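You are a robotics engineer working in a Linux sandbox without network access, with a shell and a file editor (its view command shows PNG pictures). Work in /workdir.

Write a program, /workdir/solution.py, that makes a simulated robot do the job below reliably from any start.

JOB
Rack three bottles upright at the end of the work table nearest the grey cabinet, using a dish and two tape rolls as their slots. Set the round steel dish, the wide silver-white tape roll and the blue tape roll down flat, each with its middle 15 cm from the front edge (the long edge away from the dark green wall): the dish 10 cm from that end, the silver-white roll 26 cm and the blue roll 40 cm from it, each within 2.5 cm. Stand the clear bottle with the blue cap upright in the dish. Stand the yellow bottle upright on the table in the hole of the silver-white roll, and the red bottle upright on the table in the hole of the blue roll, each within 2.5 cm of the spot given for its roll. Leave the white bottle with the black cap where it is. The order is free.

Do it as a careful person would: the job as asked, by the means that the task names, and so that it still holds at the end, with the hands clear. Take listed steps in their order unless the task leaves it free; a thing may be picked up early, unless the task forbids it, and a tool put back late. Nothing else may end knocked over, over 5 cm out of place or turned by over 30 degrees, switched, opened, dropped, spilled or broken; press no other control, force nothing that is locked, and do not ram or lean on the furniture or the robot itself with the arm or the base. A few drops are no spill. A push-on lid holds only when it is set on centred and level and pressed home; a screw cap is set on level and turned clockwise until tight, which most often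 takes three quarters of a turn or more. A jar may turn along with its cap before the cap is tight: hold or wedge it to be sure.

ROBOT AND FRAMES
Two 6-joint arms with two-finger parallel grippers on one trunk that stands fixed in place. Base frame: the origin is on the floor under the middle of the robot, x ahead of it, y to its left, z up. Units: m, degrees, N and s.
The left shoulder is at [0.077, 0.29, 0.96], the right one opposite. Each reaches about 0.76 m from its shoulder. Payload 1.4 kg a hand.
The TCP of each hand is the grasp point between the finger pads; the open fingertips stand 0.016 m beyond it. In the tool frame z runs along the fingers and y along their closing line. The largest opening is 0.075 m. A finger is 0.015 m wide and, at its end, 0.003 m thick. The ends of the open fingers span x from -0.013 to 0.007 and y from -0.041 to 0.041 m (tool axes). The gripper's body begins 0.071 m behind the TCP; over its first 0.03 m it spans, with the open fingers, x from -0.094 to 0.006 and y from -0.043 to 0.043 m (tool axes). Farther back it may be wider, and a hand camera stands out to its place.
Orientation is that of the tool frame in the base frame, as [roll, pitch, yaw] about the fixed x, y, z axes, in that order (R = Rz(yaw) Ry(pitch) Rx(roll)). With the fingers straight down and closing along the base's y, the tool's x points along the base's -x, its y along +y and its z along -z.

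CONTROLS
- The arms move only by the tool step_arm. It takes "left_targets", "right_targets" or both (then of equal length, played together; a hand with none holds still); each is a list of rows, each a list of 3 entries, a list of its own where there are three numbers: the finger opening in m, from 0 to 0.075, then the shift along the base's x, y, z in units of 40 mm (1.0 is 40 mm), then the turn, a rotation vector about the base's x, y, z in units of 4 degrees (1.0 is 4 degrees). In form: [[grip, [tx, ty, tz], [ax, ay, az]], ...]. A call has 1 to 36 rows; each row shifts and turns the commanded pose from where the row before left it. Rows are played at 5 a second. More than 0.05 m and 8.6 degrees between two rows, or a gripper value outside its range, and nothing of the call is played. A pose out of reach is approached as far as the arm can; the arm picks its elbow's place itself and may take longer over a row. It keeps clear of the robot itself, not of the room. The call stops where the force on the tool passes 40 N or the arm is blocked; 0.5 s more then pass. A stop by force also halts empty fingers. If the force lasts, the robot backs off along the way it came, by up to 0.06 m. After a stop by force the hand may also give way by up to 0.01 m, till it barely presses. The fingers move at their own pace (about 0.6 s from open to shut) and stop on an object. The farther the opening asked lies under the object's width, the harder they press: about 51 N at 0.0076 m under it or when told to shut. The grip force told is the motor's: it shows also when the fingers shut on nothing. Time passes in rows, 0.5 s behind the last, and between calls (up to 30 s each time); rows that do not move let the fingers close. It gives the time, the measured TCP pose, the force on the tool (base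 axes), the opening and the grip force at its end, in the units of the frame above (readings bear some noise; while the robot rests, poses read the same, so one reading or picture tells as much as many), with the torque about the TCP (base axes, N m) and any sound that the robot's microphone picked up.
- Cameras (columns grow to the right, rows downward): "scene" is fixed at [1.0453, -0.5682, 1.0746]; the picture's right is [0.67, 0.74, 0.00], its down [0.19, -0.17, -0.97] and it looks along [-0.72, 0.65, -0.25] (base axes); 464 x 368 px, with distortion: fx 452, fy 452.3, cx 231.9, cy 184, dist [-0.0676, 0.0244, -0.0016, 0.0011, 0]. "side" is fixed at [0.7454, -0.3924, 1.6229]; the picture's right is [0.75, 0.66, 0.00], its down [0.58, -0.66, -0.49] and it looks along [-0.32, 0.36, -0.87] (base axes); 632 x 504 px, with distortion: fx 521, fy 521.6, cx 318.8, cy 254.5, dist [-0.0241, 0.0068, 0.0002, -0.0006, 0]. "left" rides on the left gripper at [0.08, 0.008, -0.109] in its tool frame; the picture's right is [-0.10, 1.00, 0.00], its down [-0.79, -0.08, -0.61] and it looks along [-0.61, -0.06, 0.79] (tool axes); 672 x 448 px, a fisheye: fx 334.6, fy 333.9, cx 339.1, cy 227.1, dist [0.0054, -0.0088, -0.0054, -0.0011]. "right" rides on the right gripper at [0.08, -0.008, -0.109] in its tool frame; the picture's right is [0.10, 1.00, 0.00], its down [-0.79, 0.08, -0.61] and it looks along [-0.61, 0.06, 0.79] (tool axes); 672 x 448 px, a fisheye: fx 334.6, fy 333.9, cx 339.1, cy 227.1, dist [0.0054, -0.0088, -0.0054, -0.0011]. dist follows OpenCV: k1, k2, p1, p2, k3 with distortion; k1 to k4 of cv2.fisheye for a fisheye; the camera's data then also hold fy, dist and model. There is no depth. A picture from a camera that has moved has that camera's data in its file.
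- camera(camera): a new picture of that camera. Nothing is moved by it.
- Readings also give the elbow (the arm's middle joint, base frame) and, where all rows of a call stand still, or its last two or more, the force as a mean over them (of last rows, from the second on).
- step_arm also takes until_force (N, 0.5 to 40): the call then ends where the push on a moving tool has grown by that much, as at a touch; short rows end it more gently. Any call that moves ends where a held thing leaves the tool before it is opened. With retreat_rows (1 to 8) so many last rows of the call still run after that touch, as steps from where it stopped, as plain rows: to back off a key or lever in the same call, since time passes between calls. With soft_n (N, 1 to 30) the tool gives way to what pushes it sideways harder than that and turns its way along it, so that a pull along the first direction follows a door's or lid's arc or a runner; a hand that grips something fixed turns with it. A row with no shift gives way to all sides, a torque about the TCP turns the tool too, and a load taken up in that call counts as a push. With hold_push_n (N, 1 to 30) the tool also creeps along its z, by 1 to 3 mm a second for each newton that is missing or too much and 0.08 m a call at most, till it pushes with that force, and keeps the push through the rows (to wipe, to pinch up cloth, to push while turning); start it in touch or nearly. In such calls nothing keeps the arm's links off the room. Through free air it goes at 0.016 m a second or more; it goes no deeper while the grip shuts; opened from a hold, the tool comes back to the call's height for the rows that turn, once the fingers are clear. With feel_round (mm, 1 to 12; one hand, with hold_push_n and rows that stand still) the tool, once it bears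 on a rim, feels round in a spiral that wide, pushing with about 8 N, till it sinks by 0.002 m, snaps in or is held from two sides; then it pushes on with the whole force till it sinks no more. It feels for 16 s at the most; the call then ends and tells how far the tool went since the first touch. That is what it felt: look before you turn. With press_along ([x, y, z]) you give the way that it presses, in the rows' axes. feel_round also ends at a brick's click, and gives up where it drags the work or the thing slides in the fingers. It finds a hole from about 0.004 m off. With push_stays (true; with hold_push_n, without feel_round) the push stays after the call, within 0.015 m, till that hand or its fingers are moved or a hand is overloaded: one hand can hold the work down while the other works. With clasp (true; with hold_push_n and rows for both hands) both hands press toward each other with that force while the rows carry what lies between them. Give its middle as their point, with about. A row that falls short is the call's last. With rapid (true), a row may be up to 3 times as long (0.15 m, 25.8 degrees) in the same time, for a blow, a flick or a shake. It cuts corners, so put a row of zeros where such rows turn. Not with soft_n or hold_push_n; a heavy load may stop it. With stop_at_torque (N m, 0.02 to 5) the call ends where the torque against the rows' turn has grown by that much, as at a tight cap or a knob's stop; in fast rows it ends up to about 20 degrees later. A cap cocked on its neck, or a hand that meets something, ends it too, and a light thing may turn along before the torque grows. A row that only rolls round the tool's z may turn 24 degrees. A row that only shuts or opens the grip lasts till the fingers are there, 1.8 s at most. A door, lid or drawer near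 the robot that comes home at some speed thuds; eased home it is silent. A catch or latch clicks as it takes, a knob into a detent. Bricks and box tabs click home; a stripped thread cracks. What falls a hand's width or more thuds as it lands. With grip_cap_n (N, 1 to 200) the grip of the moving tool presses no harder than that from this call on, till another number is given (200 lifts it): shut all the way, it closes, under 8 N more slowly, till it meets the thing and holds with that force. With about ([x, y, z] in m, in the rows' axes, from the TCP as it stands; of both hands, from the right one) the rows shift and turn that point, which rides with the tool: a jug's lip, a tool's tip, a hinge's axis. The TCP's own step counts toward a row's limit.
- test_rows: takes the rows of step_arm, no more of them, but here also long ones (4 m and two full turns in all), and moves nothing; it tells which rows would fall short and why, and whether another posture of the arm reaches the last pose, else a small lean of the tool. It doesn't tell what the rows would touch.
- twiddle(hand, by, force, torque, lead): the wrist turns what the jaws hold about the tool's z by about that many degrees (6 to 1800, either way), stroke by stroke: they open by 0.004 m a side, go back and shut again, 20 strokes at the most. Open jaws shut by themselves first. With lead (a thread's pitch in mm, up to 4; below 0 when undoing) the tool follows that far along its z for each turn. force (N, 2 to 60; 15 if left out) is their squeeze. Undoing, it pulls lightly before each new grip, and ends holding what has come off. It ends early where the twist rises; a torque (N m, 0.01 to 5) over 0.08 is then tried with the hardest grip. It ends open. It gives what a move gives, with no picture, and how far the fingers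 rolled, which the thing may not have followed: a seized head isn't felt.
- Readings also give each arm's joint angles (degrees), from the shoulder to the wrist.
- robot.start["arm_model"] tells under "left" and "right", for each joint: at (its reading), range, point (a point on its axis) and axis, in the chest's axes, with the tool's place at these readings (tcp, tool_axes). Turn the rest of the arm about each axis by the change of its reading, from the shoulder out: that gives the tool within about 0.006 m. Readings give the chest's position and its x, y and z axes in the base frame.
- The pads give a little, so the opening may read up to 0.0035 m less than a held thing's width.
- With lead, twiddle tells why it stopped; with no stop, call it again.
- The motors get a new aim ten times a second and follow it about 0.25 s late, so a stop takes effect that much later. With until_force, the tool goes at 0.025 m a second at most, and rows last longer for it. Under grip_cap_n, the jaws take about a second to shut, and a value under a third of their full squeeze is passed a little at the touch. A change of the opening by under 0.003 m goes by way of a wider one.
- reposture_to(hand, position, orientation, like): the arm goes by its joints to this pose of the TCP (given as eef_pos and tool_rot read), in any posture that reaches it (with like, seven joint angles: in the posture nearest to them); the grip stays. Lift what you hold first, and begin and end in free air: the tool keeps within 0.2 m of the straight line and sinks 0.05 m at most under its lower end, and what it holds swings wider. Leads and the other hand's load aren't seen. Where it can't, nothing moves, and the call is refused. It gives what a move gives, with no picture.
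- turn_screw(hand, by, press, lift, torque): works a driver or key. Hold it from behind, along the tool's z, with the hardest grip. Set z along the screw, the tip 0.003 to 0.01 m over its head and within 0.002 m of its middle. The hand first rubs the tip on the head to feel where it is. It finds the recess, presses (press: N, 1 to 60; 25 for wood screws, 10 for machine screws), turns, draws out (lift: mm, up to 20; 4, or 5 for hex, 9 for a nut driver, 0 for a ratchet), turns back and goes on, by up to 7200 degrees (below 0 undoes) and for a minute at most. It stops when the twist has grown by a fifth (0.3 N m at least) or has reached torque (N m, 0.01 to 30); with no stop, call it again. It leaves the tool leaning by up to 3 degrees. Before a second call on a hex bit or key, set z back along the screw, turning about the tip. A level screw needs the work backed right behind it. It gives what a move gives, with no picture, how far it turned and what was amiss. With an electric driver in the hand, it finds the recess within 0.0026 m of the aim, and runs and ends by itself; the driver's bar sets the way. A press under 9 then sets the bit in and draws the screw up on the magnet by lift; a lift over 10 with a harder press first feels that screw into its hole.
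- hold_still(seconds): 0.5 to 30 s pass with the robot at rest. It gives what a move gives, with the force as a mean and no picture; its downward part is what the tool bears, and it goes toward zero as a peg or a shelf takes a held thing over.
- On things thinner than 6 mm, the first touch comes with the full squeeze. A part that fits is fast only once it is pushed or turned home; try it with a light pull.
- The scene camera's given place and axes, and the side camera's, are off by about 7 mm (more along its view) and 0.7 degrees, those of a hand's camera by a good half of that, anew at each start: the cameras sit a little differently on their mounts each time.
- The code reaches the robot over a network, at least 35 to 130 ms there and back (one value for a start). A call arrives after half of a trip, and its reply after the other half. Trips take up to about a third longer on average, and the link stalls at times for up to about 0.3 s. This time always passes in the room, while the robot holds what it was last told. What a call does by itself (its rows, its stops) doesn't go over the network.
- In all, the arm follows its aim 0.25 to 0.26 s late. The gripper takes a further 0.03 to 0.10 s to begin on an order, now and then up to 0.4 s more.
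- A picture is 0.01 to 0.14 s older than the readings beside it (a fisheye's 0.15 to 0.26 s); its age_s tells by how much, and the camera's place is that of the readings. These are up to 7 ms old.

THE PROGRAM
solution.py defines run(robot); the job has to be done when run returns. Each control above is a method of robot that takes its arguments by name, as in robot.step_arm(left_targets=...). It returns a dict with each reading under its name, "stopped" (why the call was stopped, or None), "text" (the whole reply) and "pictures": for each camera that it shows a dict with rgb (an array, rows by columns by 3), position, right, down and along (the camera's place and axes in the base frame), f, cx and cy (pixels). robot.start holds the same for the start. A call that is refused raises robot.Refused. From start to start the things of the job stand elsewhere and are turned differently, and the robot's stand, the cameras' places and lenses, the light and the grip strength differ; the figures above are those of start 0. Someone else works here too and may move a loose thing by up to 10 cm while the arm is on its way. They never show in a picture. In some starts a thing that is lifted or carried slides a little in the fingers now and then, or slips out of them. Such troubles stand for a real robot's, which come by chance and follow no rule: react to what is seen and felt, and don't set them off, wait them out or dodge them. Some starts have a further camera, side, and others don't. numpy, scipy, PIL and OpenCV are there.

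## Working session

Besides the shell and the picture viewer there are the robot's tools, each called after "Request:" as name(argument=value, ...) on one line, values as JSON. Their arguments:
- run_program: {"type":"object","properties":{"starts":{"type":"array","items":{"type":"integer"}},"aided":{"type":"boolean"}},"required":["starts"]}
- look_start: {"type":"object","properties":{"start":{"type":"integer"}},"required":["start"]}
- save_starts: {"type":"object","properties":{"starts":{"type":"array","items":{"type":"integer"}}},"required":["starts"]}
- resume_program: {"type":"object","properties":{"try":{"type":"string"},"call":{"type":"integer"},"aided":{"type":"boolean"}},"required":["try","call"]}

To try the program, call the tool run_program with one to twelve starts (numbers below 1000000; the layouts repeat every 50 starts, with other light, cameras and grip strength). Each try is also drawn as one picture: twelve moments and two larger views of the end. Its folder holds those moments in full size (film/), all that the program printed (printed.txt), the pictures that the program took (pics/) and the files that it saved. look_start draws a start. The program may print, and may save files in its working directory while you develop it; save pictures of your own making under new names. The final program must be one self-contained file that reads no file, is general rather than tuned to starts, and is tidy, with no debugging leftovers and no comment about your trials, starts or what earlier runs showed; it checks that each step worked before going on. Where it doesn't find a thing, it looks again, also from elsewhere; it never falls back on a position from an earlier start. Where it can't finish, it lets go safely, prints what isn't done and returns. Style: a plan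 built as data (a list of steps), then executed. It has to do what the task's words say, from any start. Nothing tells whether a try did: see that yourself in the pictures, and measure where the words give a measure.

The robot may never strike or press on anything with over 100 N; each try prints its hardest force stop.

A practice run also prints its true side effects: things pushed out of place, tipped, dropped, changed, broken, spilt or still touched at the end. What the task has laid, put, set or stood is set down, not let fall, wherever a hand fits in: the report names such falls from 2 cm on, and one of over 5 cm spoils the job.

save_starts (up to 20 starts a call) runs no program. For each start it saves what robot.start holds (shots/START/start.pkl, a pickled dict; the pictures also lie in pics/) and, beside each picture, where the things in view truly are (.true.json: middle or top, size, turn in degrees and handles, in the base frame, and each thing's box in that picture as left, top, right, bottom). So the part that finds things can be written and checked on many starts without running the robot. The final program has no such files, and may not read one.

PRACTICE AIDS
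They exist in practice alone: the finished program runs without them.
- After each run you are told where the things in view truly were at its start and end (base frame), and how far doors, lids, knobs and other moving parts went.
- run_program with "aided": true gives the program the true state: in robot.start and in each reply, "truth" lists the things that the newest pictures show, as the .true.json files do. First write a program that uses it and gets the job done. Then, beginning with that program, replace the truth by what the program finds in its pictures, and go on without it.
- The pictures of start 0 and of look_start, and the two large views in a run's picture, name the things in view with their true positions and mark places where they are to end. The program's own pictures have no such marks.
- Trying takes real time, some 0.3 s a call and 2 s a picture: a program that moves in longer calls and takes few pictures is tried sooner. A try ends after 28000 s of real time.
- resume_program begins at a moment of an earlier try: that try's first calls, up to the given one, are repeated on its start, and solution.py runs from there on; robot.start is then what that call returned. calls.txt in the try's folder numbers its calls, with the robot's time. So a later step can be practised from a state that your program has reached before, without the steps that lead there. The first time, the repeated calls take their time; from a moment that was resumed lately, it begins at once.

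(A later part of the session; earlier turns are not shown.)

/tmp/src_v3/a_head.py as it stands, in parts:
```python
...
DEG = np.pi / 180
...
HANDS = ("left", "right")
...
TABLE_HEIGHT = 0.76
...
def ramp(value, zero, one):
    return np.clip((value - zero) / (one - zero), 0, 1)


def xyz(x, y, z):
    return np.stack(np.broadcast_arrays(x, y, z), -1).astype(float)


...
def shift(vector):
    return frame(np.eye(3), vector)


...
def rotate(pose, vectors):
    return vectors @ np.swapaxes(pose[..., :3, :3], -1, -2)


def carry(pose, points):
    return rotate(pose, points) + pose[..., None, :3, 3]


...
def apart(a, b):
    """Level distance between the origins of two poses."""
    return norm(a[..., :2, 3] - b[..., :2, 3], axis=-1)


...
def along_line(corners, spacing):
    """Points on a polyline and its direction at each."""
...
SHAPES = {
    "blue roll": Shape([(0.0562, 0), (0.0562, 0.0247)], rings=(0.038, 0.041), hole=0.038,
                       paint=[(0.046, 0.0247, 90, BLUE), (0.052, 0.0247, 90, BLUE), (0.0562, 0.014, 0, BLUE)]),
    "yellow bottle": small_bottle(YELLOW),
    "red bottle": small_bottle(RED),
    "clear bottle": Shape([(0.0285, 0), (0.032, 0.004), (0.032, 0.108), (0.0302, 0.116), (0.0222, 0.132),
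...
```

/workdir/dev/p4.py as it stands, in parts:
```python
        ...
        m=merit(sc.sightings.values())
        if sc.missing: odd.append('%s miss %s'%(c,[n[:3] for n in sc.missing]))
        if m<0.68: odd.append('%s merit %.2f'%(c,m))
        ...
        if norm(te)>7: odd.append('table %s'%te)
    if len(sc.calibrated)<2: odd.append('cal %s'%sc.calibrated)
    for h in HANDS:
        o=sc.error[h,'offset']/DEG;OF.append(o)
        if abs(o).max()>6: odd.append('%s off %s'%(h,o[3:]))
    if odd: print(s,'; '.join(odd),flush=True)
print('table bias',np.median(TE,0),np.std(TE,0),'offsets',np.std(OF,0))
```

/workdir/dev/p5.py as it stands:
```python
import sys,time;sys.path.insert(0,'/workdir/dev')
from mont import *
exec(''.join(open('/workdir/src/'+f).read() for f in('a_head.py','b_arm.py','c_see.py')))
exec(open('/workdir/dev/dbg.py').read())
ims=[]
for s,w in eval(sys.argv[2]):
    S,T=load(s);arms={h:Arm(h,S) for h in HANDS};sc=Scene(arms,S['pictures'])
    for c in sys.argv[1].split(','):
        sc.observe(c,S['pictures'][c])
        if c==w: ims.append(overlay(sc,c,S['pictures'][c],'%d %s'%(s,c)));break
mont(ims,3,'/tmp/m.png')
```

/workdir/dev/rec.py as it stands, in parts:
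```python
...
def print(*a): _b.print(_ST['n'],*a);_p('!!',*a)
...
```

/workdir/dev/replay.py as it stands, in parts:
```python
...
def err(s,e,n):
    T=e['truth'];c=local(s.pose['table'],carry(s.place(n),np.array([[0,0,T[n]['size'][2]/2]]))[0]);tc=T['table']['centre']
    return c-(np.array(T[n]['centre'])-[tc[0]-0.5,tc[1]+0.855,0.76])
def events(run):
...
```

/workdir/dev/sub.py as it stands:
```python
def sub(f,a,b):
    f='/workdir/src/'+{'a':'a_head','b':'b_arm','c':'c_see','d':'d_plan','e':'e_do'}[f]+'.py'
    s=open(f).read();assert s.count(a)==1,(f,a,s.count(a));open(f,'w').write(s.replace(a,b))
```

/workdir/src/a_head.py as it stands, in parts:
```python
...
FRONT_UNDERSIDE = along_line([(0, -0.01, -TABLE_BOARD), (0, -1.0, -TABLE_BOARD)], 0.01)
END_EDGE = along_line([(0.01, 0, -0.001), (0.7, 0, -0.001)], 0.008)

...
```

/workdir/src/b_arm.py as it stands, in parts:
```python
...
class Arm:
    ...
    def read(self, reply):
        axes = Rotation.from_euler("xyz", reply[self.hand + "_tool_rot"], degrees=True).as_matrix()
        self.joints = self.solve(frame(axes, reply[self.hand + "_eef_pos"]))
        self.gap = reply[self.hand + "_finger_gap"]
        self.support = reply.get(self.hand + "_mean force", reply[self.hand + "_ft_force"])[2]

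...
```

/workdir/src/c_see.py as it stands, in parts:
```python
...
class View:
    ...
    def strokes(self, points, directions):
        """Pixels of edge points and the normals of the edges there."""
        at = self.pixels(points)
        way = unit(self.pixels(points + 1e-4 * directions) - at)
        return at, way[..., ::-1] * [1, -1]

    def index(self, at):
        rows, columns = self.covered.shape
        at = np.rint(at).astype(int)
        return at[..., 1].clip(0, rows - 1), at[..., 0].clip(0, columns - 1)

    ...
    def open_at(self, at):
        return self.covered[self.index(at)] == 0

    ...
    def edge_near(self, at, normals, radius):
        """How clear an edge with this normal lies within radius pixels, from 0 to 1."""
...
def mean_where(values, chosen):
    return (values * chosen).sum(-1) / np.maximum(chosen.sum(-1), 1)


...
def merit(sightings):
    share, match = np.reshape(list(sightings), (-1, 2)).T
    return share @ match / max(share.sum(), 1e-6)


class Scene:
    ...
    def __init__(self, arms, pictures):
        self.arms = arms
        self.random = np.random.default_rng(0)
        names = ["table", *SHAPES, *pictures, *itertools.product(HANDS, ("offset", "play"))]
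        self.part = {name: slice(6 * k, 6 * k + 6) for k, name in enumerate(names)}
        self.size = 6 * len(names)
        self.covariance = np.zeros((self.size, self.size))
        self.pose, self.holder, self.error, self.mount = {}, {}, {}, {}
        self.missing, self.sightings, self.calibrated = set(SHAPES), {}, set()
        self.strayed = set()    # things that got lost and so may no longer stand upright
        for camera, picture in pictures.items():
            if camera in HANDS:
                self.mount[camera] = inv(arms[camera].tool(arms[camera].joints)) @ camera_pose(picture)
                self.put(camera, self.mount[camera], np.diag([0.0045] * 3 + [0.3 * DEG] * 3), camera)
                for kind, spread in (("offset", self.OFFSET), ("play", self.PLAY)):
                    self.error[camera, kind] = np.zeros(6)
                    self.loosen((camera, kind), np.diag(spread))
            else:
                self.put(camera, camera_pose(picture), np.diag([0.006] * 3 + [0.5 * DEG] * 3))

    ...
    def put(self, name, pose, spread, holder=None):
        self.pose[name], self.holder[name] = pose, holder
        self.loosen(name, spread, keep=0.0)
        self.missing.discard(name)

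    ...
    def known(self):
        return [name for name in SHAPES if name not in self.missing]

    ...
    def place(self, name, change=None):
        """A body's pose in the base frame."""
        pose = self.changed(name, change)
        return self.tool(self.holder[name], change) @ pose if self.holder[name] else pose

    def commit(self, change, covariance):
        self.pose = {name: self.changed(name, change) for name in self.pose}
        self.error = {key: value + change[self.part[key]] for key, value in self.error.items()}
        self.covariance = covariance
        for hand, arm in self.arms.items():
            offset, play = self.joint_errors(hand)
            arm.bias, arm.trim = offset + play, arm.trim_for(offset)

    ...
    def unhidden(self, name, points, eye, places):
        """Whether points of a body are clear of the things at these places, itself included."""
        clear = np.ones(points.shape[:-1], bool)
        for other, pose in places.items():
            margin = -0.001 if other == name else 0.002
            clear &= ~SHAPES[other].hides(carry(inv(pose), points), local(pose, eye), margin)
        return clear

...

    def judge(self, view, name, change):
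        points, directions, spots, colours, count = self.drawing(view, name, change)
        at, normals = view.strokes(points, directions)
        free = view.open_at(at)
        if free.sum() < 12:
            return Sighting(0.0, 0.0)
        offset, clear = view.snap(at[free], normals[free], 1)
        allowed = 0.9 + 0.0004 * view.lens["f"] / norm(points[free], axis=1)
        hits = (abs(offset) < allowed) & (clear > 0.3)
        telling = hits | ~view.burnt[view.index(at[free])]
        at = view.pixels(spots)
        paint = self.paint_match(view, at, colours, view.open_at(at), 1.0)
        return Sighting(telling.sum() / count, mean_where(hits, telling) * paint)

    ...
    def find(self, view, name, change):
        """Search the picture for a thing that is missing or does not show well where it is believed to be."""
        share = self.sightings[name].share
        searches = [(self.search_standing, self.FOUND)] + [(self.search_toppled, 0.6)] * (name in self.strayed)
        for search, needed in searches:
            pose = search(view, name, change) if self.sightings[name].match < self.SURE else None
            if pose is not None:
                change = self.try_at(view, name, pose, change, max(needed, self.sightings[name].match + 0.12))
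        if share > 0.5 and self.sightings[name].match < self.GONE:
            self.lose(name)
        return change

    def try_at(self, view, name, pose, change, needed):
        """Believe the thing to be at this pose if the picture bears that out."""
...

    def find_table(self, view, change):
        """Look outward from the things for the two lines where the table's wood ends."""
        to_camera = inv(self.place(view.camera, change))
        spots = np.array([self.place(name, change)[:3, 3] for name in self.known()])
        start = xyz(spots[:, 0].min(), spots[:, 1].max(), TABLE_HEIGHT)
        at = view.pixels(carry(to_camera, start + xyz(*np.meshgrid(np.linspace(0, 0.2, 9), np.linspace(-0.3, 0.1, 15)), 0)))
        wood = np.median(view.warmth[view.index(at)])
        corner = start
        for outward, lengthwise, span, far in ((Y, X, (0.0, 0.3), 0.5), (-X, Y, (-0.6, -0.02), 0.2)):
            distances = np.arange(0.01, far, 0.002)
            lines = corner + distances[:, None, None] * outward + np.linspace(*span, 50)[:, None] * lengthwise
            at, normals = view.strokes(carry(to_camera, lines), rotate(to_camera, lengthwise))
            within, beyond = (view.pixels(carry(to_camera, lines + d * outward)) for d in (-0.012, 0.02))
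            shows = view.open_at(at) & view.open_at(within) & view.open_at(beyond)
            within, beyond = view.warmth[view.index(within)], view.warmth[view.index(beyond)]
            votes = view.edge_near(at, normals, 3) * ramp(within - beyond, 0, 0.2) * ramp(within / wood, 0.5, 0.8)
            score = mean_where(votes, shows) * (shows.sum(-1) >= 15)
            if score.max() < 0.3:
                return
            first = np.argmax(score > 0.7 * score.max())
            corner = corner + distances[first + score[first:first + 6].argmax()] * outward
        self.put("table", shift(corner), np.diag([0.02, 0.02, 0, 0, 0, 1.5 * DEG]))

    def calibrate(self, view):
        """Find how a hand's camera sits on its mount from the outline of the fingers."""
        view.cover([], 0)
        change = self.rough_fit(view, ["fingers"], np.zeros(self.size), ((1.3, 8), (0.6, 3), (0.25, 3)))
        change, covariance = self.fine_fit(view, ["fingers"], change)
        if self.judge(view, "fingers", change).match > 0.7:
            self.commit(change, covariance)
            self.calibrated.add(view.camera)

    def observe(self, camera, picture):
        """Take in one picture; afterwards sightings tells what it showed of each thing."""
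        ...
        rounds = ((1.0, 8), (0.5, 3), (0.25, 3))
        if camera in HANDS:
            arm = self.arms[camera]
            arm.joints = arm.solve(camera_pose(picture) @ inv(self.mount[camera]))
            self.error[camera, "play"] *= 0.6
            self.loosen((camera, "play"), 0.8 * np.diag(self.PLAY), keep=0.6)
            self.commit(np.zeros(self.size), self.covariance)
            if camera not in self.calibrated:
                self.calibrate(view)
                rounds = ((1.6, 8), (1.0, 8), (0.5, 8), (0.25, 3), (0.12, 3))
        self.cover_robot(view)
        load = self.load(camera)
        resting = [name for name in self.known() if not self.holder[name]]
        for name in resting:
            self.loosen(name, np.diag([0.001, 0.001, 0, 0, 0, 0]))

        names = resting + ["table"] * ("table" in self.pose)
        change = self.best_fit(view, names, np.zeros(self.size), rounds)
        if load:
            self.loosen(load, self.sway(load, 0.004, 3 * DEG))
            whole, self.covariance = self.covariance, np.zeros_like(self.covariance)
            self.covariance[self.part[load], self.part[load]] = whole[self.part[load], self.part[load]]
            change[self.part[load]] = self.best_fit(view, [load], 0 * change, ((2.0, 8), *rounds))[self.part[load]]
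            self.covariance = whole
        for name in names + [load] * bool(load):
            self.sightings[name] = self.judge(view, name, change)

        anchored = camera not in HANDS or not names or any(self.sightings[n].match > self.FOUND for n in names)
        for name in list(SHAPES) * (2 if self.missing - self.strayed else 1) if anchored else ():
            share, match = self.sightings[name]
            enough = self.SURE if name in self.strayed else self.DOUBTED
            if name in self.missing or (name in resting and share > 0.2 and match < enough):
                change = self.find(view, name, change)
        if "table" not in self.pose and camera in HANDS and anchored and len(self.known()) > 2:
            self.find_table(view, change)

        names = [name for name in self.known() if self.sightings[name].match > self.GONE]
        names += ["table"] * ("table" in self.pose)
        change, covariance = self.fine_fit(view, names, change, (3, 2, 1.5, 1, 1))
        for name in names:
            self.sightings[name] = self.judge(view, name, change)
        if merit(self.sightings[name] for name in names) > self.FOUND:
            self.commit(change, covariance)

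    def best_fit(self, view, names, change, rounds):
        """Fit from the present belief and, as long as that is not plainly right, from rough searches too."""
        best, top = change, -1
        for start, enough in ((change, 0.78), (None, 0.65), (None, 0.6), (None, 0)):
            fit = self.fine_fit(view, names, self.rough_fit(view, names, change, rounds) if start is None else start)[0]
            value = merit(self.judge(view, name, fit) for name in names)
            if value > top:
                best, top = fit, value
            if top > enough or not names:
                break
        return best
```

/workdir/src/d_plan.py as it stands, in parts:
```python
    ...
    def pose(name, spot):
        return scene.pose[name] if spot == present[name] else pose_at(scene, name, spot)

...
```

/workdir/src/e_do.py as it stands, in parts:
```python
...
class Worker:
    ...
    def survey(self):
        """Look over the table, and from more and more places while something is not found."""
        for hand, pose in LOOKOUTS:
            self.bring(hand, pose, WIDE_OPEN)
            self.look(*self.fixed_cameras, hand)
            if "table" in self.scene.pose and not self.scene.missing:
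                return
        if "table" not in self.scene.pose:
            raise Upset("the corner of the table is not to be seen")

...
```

View /tmp/m.png

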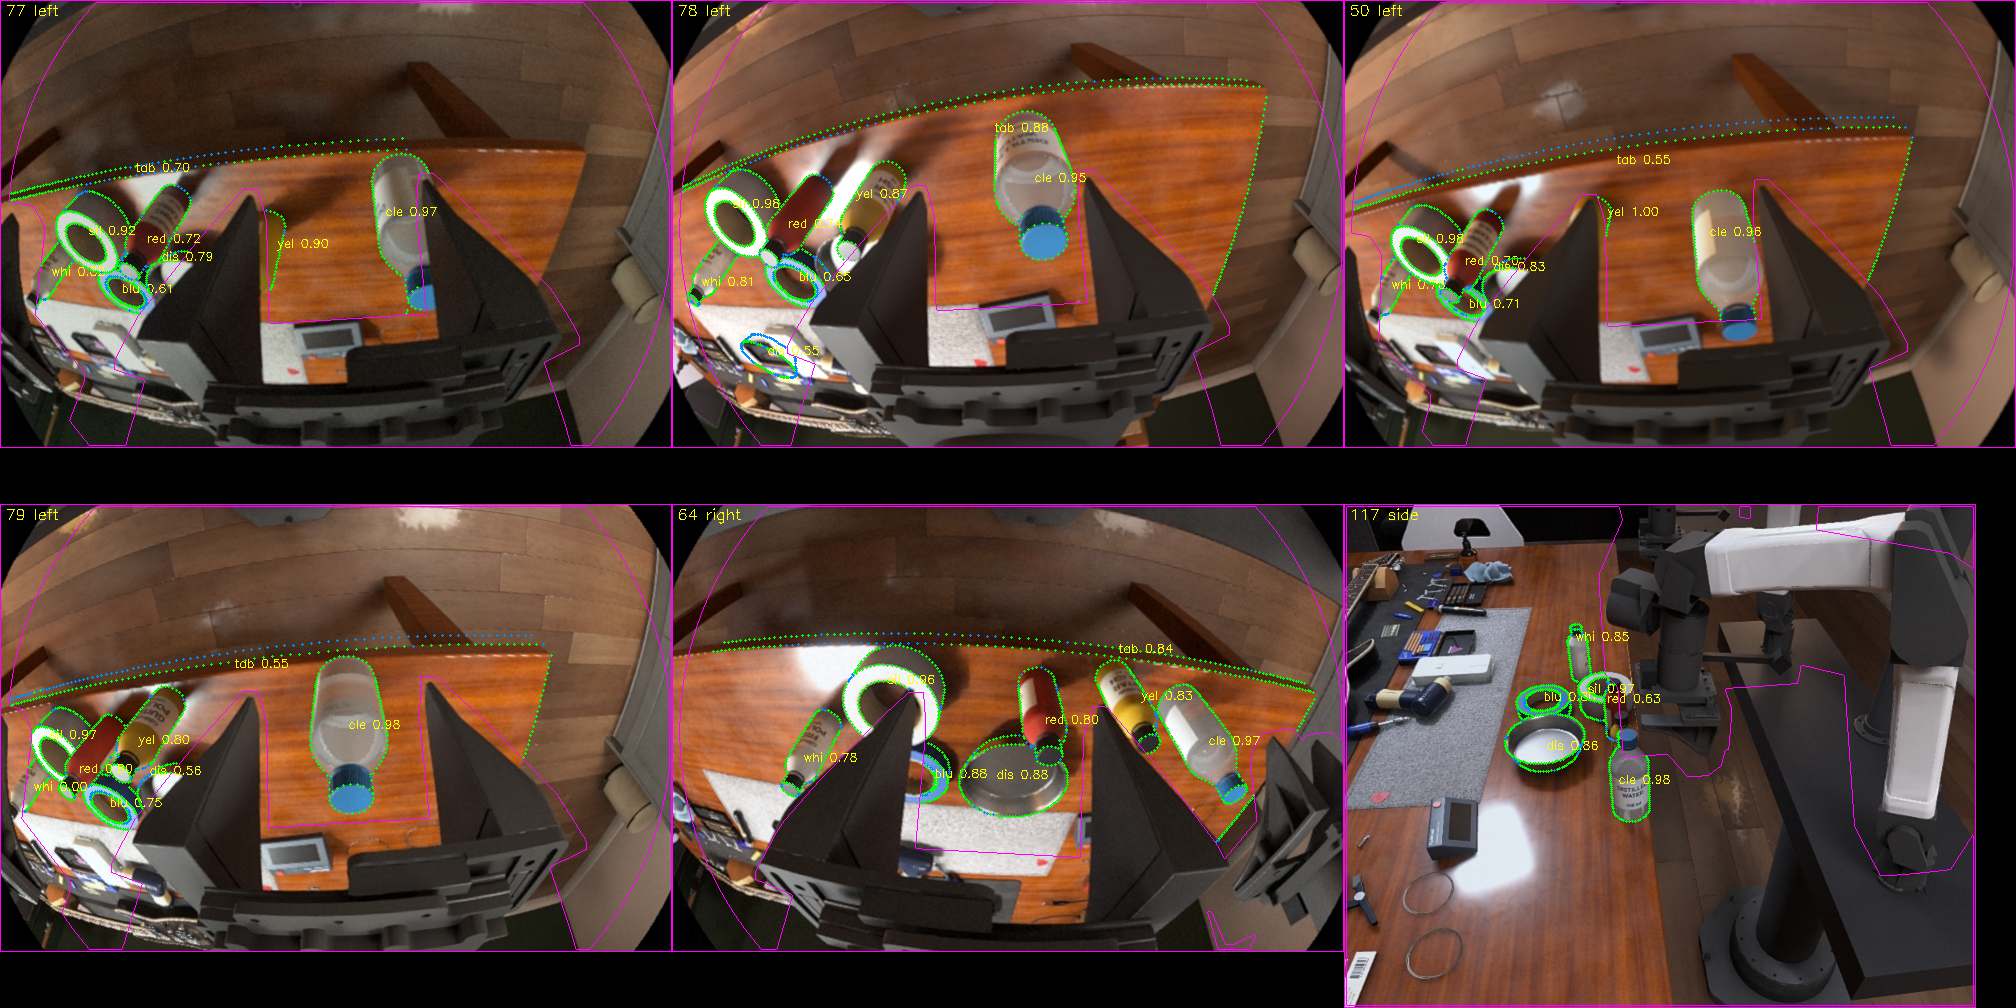

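```bash
cd /workdir/dev && python3 - <<'E'
from sub import sub
s=open('/workdir/src/c_see.py').read()
a=s.index('    def find_table(self');b=s.index('    def calibrate(self')
new='''    def table_corner(self, view, change):
        """Look outward from the things for the two lines where the table's wood ends."""
        camera = self.place(view.camera, change)
        places = {name: self.place(name, change) for name in self.known()}

        def pixels(points):
            return view.pixels(carry(inv(camera), points))

        def warmth(points):
            return view.warmth[view.index(pixels(points))]

        x, y, _ = np.transpose([pose[:3, 3] for pose in places.values()])
        corner = xyz(x.min(), y.max(), TABLE_HEIGHT)
        wood = np.median(warmth(corner + xyz(*np.meshgrid(np.linspace(0, 0.2, 9), np.linspace(-0.3, 0.1, 15)), 0)))
        for outward, lengthwise, span, far in ((Y, X, (0.0, 0.3), 0.5), (-X, Y, (-0.6, -0.02), 0.2)):
            distances = np.arange(0.01, far, 0.002)
            lines = corner + distances[:, None, None] * outward + np.linspace(*span, 50)[:, None] * lengthwise
            beside = np.array([lines + distance * outward for distance in (-0.012, 0.02, 0.09)])
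            shows = (view.open_at(pixels(beside)) & self.unhidden("table", beside, camera[:3, 3], places))[:2].all(0)
            within, beyond = warmth(beside[0]), warmth(beside[1:]).max(0)
            votes = (view.edge_near(*view.strokes(carry(inv(camera), lines), rotate(inv(camera), lengthwise)), 3)
                     * ramp(within - beyond, 0, 0.2) * ramp(within / wood, 0.5, 0.8))
            score = mean_where(votes, shows) * (shows.sum(-1) >= 15)
            if score.max() < 0.3:
                return None
            first = np.argmax(score > 0.7 * score.max())
            corner = corner + distances[first + score[first:first + 6].argmax()] * outward
        return shift(corner)

    def find_table(self, view, change):
        """Let the picture vote on the table's corner; a belief that is outvoted gives way."""
        corner = self.table_corner(view, change)
        if corner is not None and self.table_votes:
            self.table_votes += 1 if apart(corner, self.pose["table"]) < 0.035 else -1
        if corner is not None and not self.table_votes:
            self.put("table", corner, np.diag([0.02, 0.01, 0, 0, 0, DEG]))
            self.table_votes = 1
            return self.fit_alone(view, "table", change, ((1.0, 3), (0.3, 1)))
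        return change

'''
open('/workdir/src/c_see.py','w').write(s[:a]+new+s[b:])
sub('c','''            whole, self.covariance = self.covariance, np.zeros_like(self.covariance)
            self.covariance[self.part[load], self.part[load]] = whole[self.part[load], self.part[load]]
            change[self.part[load]] = self.best_fit(view, [load], 0 * change, ((2.0, 8), *rounds))[self.part[load]]
            self.covariance = whole
''','''            change = self.fit_alone(view, load, change, ((2.0, 8), *rounds))
''')
sub('c','''        if "table" not in self.pose and camera in HANDS and anchored and len(self.known()) > 2:
            self.find_table(view, change)
''','''        if self.table_votes < 3 and camera in HANDS and anchored and len(self.known()) > 2:
            change = self.find_table(view, change)
''')
sub('c','''                self.calibrate(view)
                rounds = ((1.6, 8), (1.0, 8), (0.5, 8), (0.25, 3), (0.12, 3))
''','''                self.calibrate(view)
            if camera not in self.oriented:
                rounds = ((1.6, 8), (1.0, 8), (0.5, 8), (0.25, 3), (0.12, 3))
''')
sub('c','''        if merit(self.sightings[name] for name in names) > self.FOUND:
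            self.commit(change, covariance)
''','''        if merit(self.sightings[name] for name in names) > self.FOUND:
            self.commit(change, covariance)
            self.oriented.add(camera)
''')
sub('c','''        self.missing, self.sightings, self.calibrated = set(SHAPES), {}, set()
        self.strayed = set()    # things that got lost and so may no longer stand upright
''','''        self.missing, self.sightings, self.table_votes = set(SHAPES), {}, 0
        self.strayed = set()       # things that got lost and so may no longer stand upright
        self.calibrated = set()    # hand cameras whose seat on the mount is known
        self.oriented = set()      # cameras of which a picture has been fitted
''')
s=open('/workdir/src/c_see.py').read()
a=s.index('\n    def best_fit(self');bf=s[a:];s=s[:a]
bf+='''
    def fit_alone(self, view, name, change, rounds):
        """Fit one body while all else stays as it is."""
        part, before = self.part[name], (self.pose, self.error, self.covariance)
        own = np.zeros(self.size)
        own[part] = 1
        self.commit(change * (1 - own), self.covariance * np.outer(own, own))
        change = change * (1 - own) + self.best_fit(view, [name], 0 * change, rounds)
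        self.pose, self.error, covariance = before
        self.commit(0 * change, covariance)
        return change
'''
k='\n    def judge(self'
s=s.replace(k,bf+k);open('/workdir/src/c_see.py','w').write(s)
sub('c','''        part, before = self.part[name], (self.pose, self.error, self.covariance)
        own = np.zeros(self.size)
        own[part] = 1
''','''        before, own = (self.pose, self.error, self.covariance), np.zeros(self.size)
        own[self.part[name]] = 1
''')
sub('c','''            if pose is not None:
                change = self.try_at(view, name, pose, change, max(needed, self.sightings[name].match + 0.12))
''','''            if pose is not None:
                if name not in self.missing and apart(pose, self.pose[name]) > 0.15:
                    needed = 0.68
                change = self.try_at(view, name, pose, change, max(needed, self.sightings[name].match + 0.12))
''')
sub('a','''END_EDGE = along_line([(0.01, 0, -0.001), (0.7, 0, -0.001)], 0.008)''','''END_EDGE = along_line([(0.01, -0.0015, -0.001), (0.7, -0.0015, -0.001)], 0.008)''')
sub('e','''            if "table" in self.scene.pose and not self.scene.missing:''','''            if self.scene.table_votes > 1 and not self.scene.missing:''')
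E
cd ..; sed -i "s/    if len(sc.calibrated)<2/    V.append(sc.table_votes)\n    if len(sc.calibrated)<2/; s/TE=\[\];/TE=[];V=[];/; s/^print('table bias'/print(np.bincount(V),'table bias'/; s/if abs(o).max()>6/if abs(o).max()>12/; s/if sc.missing: odd/if sc.missing and c=='right': odd/" dev/p4.py
export OMP_NUM_THREADS=1 OPENBLAS_NUM_THREADS=1; python3 dev/p4.py scene,left,right NEW > /tmp/o1.txt 2>&1 & python3 dev/p4.py scene,side,left,right NEW > /tmp/o2.txt 2>&1; wait; cat /tmp/o1.txt; echo; cat /tmp/o2.txt
```

```text
59 table [  1.9 -37.9]
60 table [  0.8 -43. ]
64 cal {'left'}
106 right miss ['yel']
107 table [  0.5 -38.9]
109 table [  1.6 -41.5]
120 table [  0.3 -35. ]
[ 0 26 54] table bias [ 0.7 -0.3] [1.7 9.5] offsets [0.1 0.1 0.1 2.3 1.1 2. ]

59 table [  0.8 -36. ]
64 cal {'left'}
107 table [ -0.2 -39.7]
109 table [  1.9 -41.3]
[ 0 25 55] table bias [ 0.6 -0.4] [1.2 7.4] offsets [0.1 0.1 0.1 2.3 1.1 2. ]
```

```bash
cd /workdir; export OMP_NUM_THREADS=1 OPENBLAS_NUM_THREADS=1; python3 dev/p5.py scene,side,left,right "[(59,'left'),(107,'left'),(109,'left')]"
```

```text
(no output)
```

View /tmp/m.png

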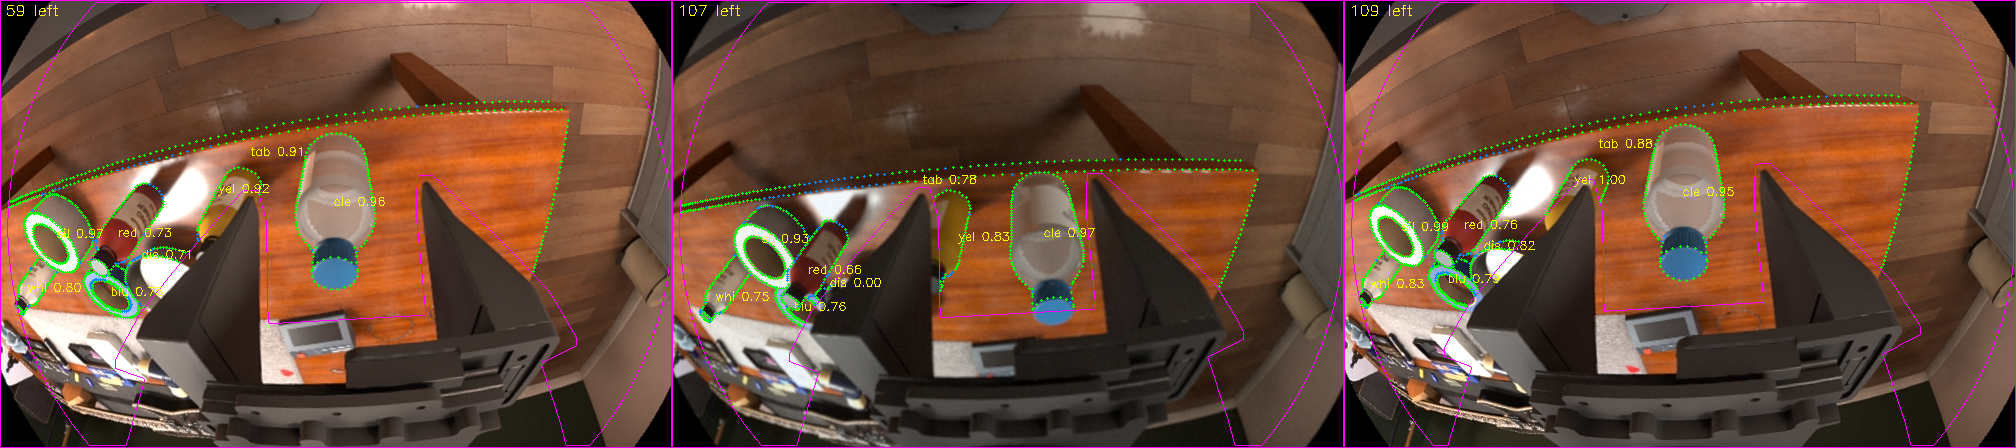

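```bash
cd /workdir/dev && python3 - <<'E'
from sub import sub
sub('c','''            corner = corner + distances[first + score[first:first + 6].argmax()] * outward
        return shift(corner)
''','''            corner = corner + distances[first + score[first:first + 20].argmax()] * outward
        return shift(corner) if apart(shift(corner), camera) < 0.48 else None
''')
sub('c','''        """Look outward from the things for the two lines where the table's wood ends."""''','''        """Look outward from the things for the two lines where the table's wood ends; far views don't count."""''')
E
cd ..; export OMP_NUM_THREADS=1 OPENBLAS_NUM_THREADS=1; python3 dev/p4.py scene,left,right "ALL[::2]" > /tmp/o1.txt 2>&1 & python3 dev/p4.py scene,left,right "ALL[1::2]" > /tmp/o2.txt 2>&1; wait; cat /tmp/o1.txt; echo; cat /tmp/o2.txt
```

```text
64 cal {'left'}
106 right miss ['yel']
[ 0 58] table bias [ 0.5 -0.4] [1.6 1.1] offsets [0.1 0.1 0.1 2.5 1.2 1.7]

9 cal {'right'}
[ 0 58] table bias [ 0.7 -0.3] [1.9 1.1] offsets [0.1 0.1 0.1 1.9 1.1 2.2]
```

```bash
cd /workdir; sed -i 's/if self.table_votes < 3 and camera/if self.table_votes < 2 and camera/' src/c_see.py; cat > dev/reg.py <<'E'
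# replay regression: prints what is remarkable
import sys;sys.path.insert(0,'/workdir/dev')
from replay import *
for run in sys.argv[1:]:
    run=run.split('/')[-1];odd=[];worst=0;low=[];v=None;cv=[0,0]
    for sc,e in events(run):
        sc.observe(e['camera'],e['pic']);T=e['truth']
        if sc.table_votes>1 and v is None: v=e['n']
        if sc.missing and e['n']: odd.append('%d:-%s'%(e['n'],','.join(n[:3] for n in sc.missing)))
        if 'table' in sc.pose and T:
            for n in sc.known():
                g=sc.sightings[n]
                if n in e['fresh'] and g.share>0.3:
                    d=norm(err(sc,e,n))*1e3
                    if d>9: odd.append('%d:%s %.0fmm'%(e['n'],n[:3],d))
                    elif g.match<0.45: low.append('%d:%s'%(e['n'],n[:3]))
    print(run,'votes at',v,' '.join(odd[:14]),'| low',' '.join(low[:10]),flush=True)
E
export OMP_NUM_THREADS=1 OPENBLAS_NUM_THREADS=1; python3 dev/reg.py runs/011_start{14,17,22,28,29,30} > /tmp/o1.txt 2>&1 & python3 dev/reg.py runs/011_start3[1-5] > /tmp/o2.txt 2>&1;python3 dev/p5.py scene,left,right "[(106,'scene'),(106,'left'),(106,'right')]"; wait; cat /tmp/o1.txt /tmp/o2.txt
```

```text
011_start14 votes at 5  | low 
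011_start17 votes at 4 24:-dis,cle 148:cle 17mm | low 6:yel 6:cle 6:dis 12:blu 12:yel 12:cle 12:dis 18:yel 18:cle 18:dis
011_start22 votes at 5  | low 
011_start28 votes at 5  | low 
011_start29 votes at 5  | low 
011_start30 votes at 5  | low 
011_start31 votes at 5  | low 5:cle 181:dis 186:dis
011_start32 votes at 5  | low 80:red
011_start33 votes at 5  | low 
011_start34 votes at 5  | low 
011_start35 votes at 5  | low 
```

View /tmp/m.png

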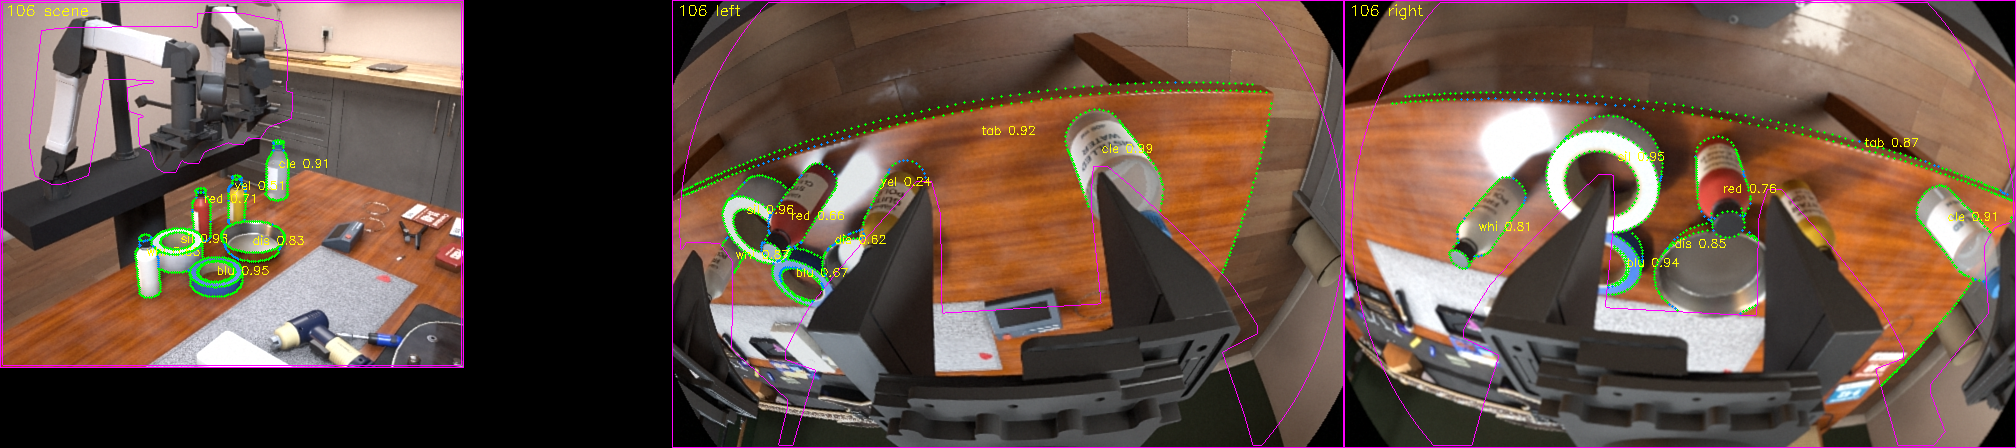

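```bash
cd /workdir; ls; ls dev src; wc -l src/*; cat dev/build.sh
```

```text
dev
pics
runs
shots
solution.py
src
start0
dev:
build.sh
cam0.py
common.py
core.py
dbg.py
fake.py
free.py
mont.py
mounts.pkl
off.py
p1.py
p2.py
p3.py
p4.py
p5.py
poses.pkl
rec.py
reg.py
replay.py
sab.py
show.py
sub.py
sum.py
t1.py
t2.py
t3.py
t4.py
t5.py
t6.py
zoom.py

src:
a_head.py
b_arm.py
c_see.py
d_plan.py
e_do.py
  257 src/a_head.py
  105 src/b_arm.py
  623 src/c_see.py
  256 src/d_plan.py
  344 src/e_do.py
 1585 total
#!/bin/bash
cd /workdir
cat src/a_head.py src/b_arm.py src/c_see.py src/d_plan.py src/e_do.py > solution.py
[ "$1" = final ] || cat dev/rec.py >> solution.py
python3 -m py_compile solution.py && rm -rf __pycache__; wc -l solution.py
```

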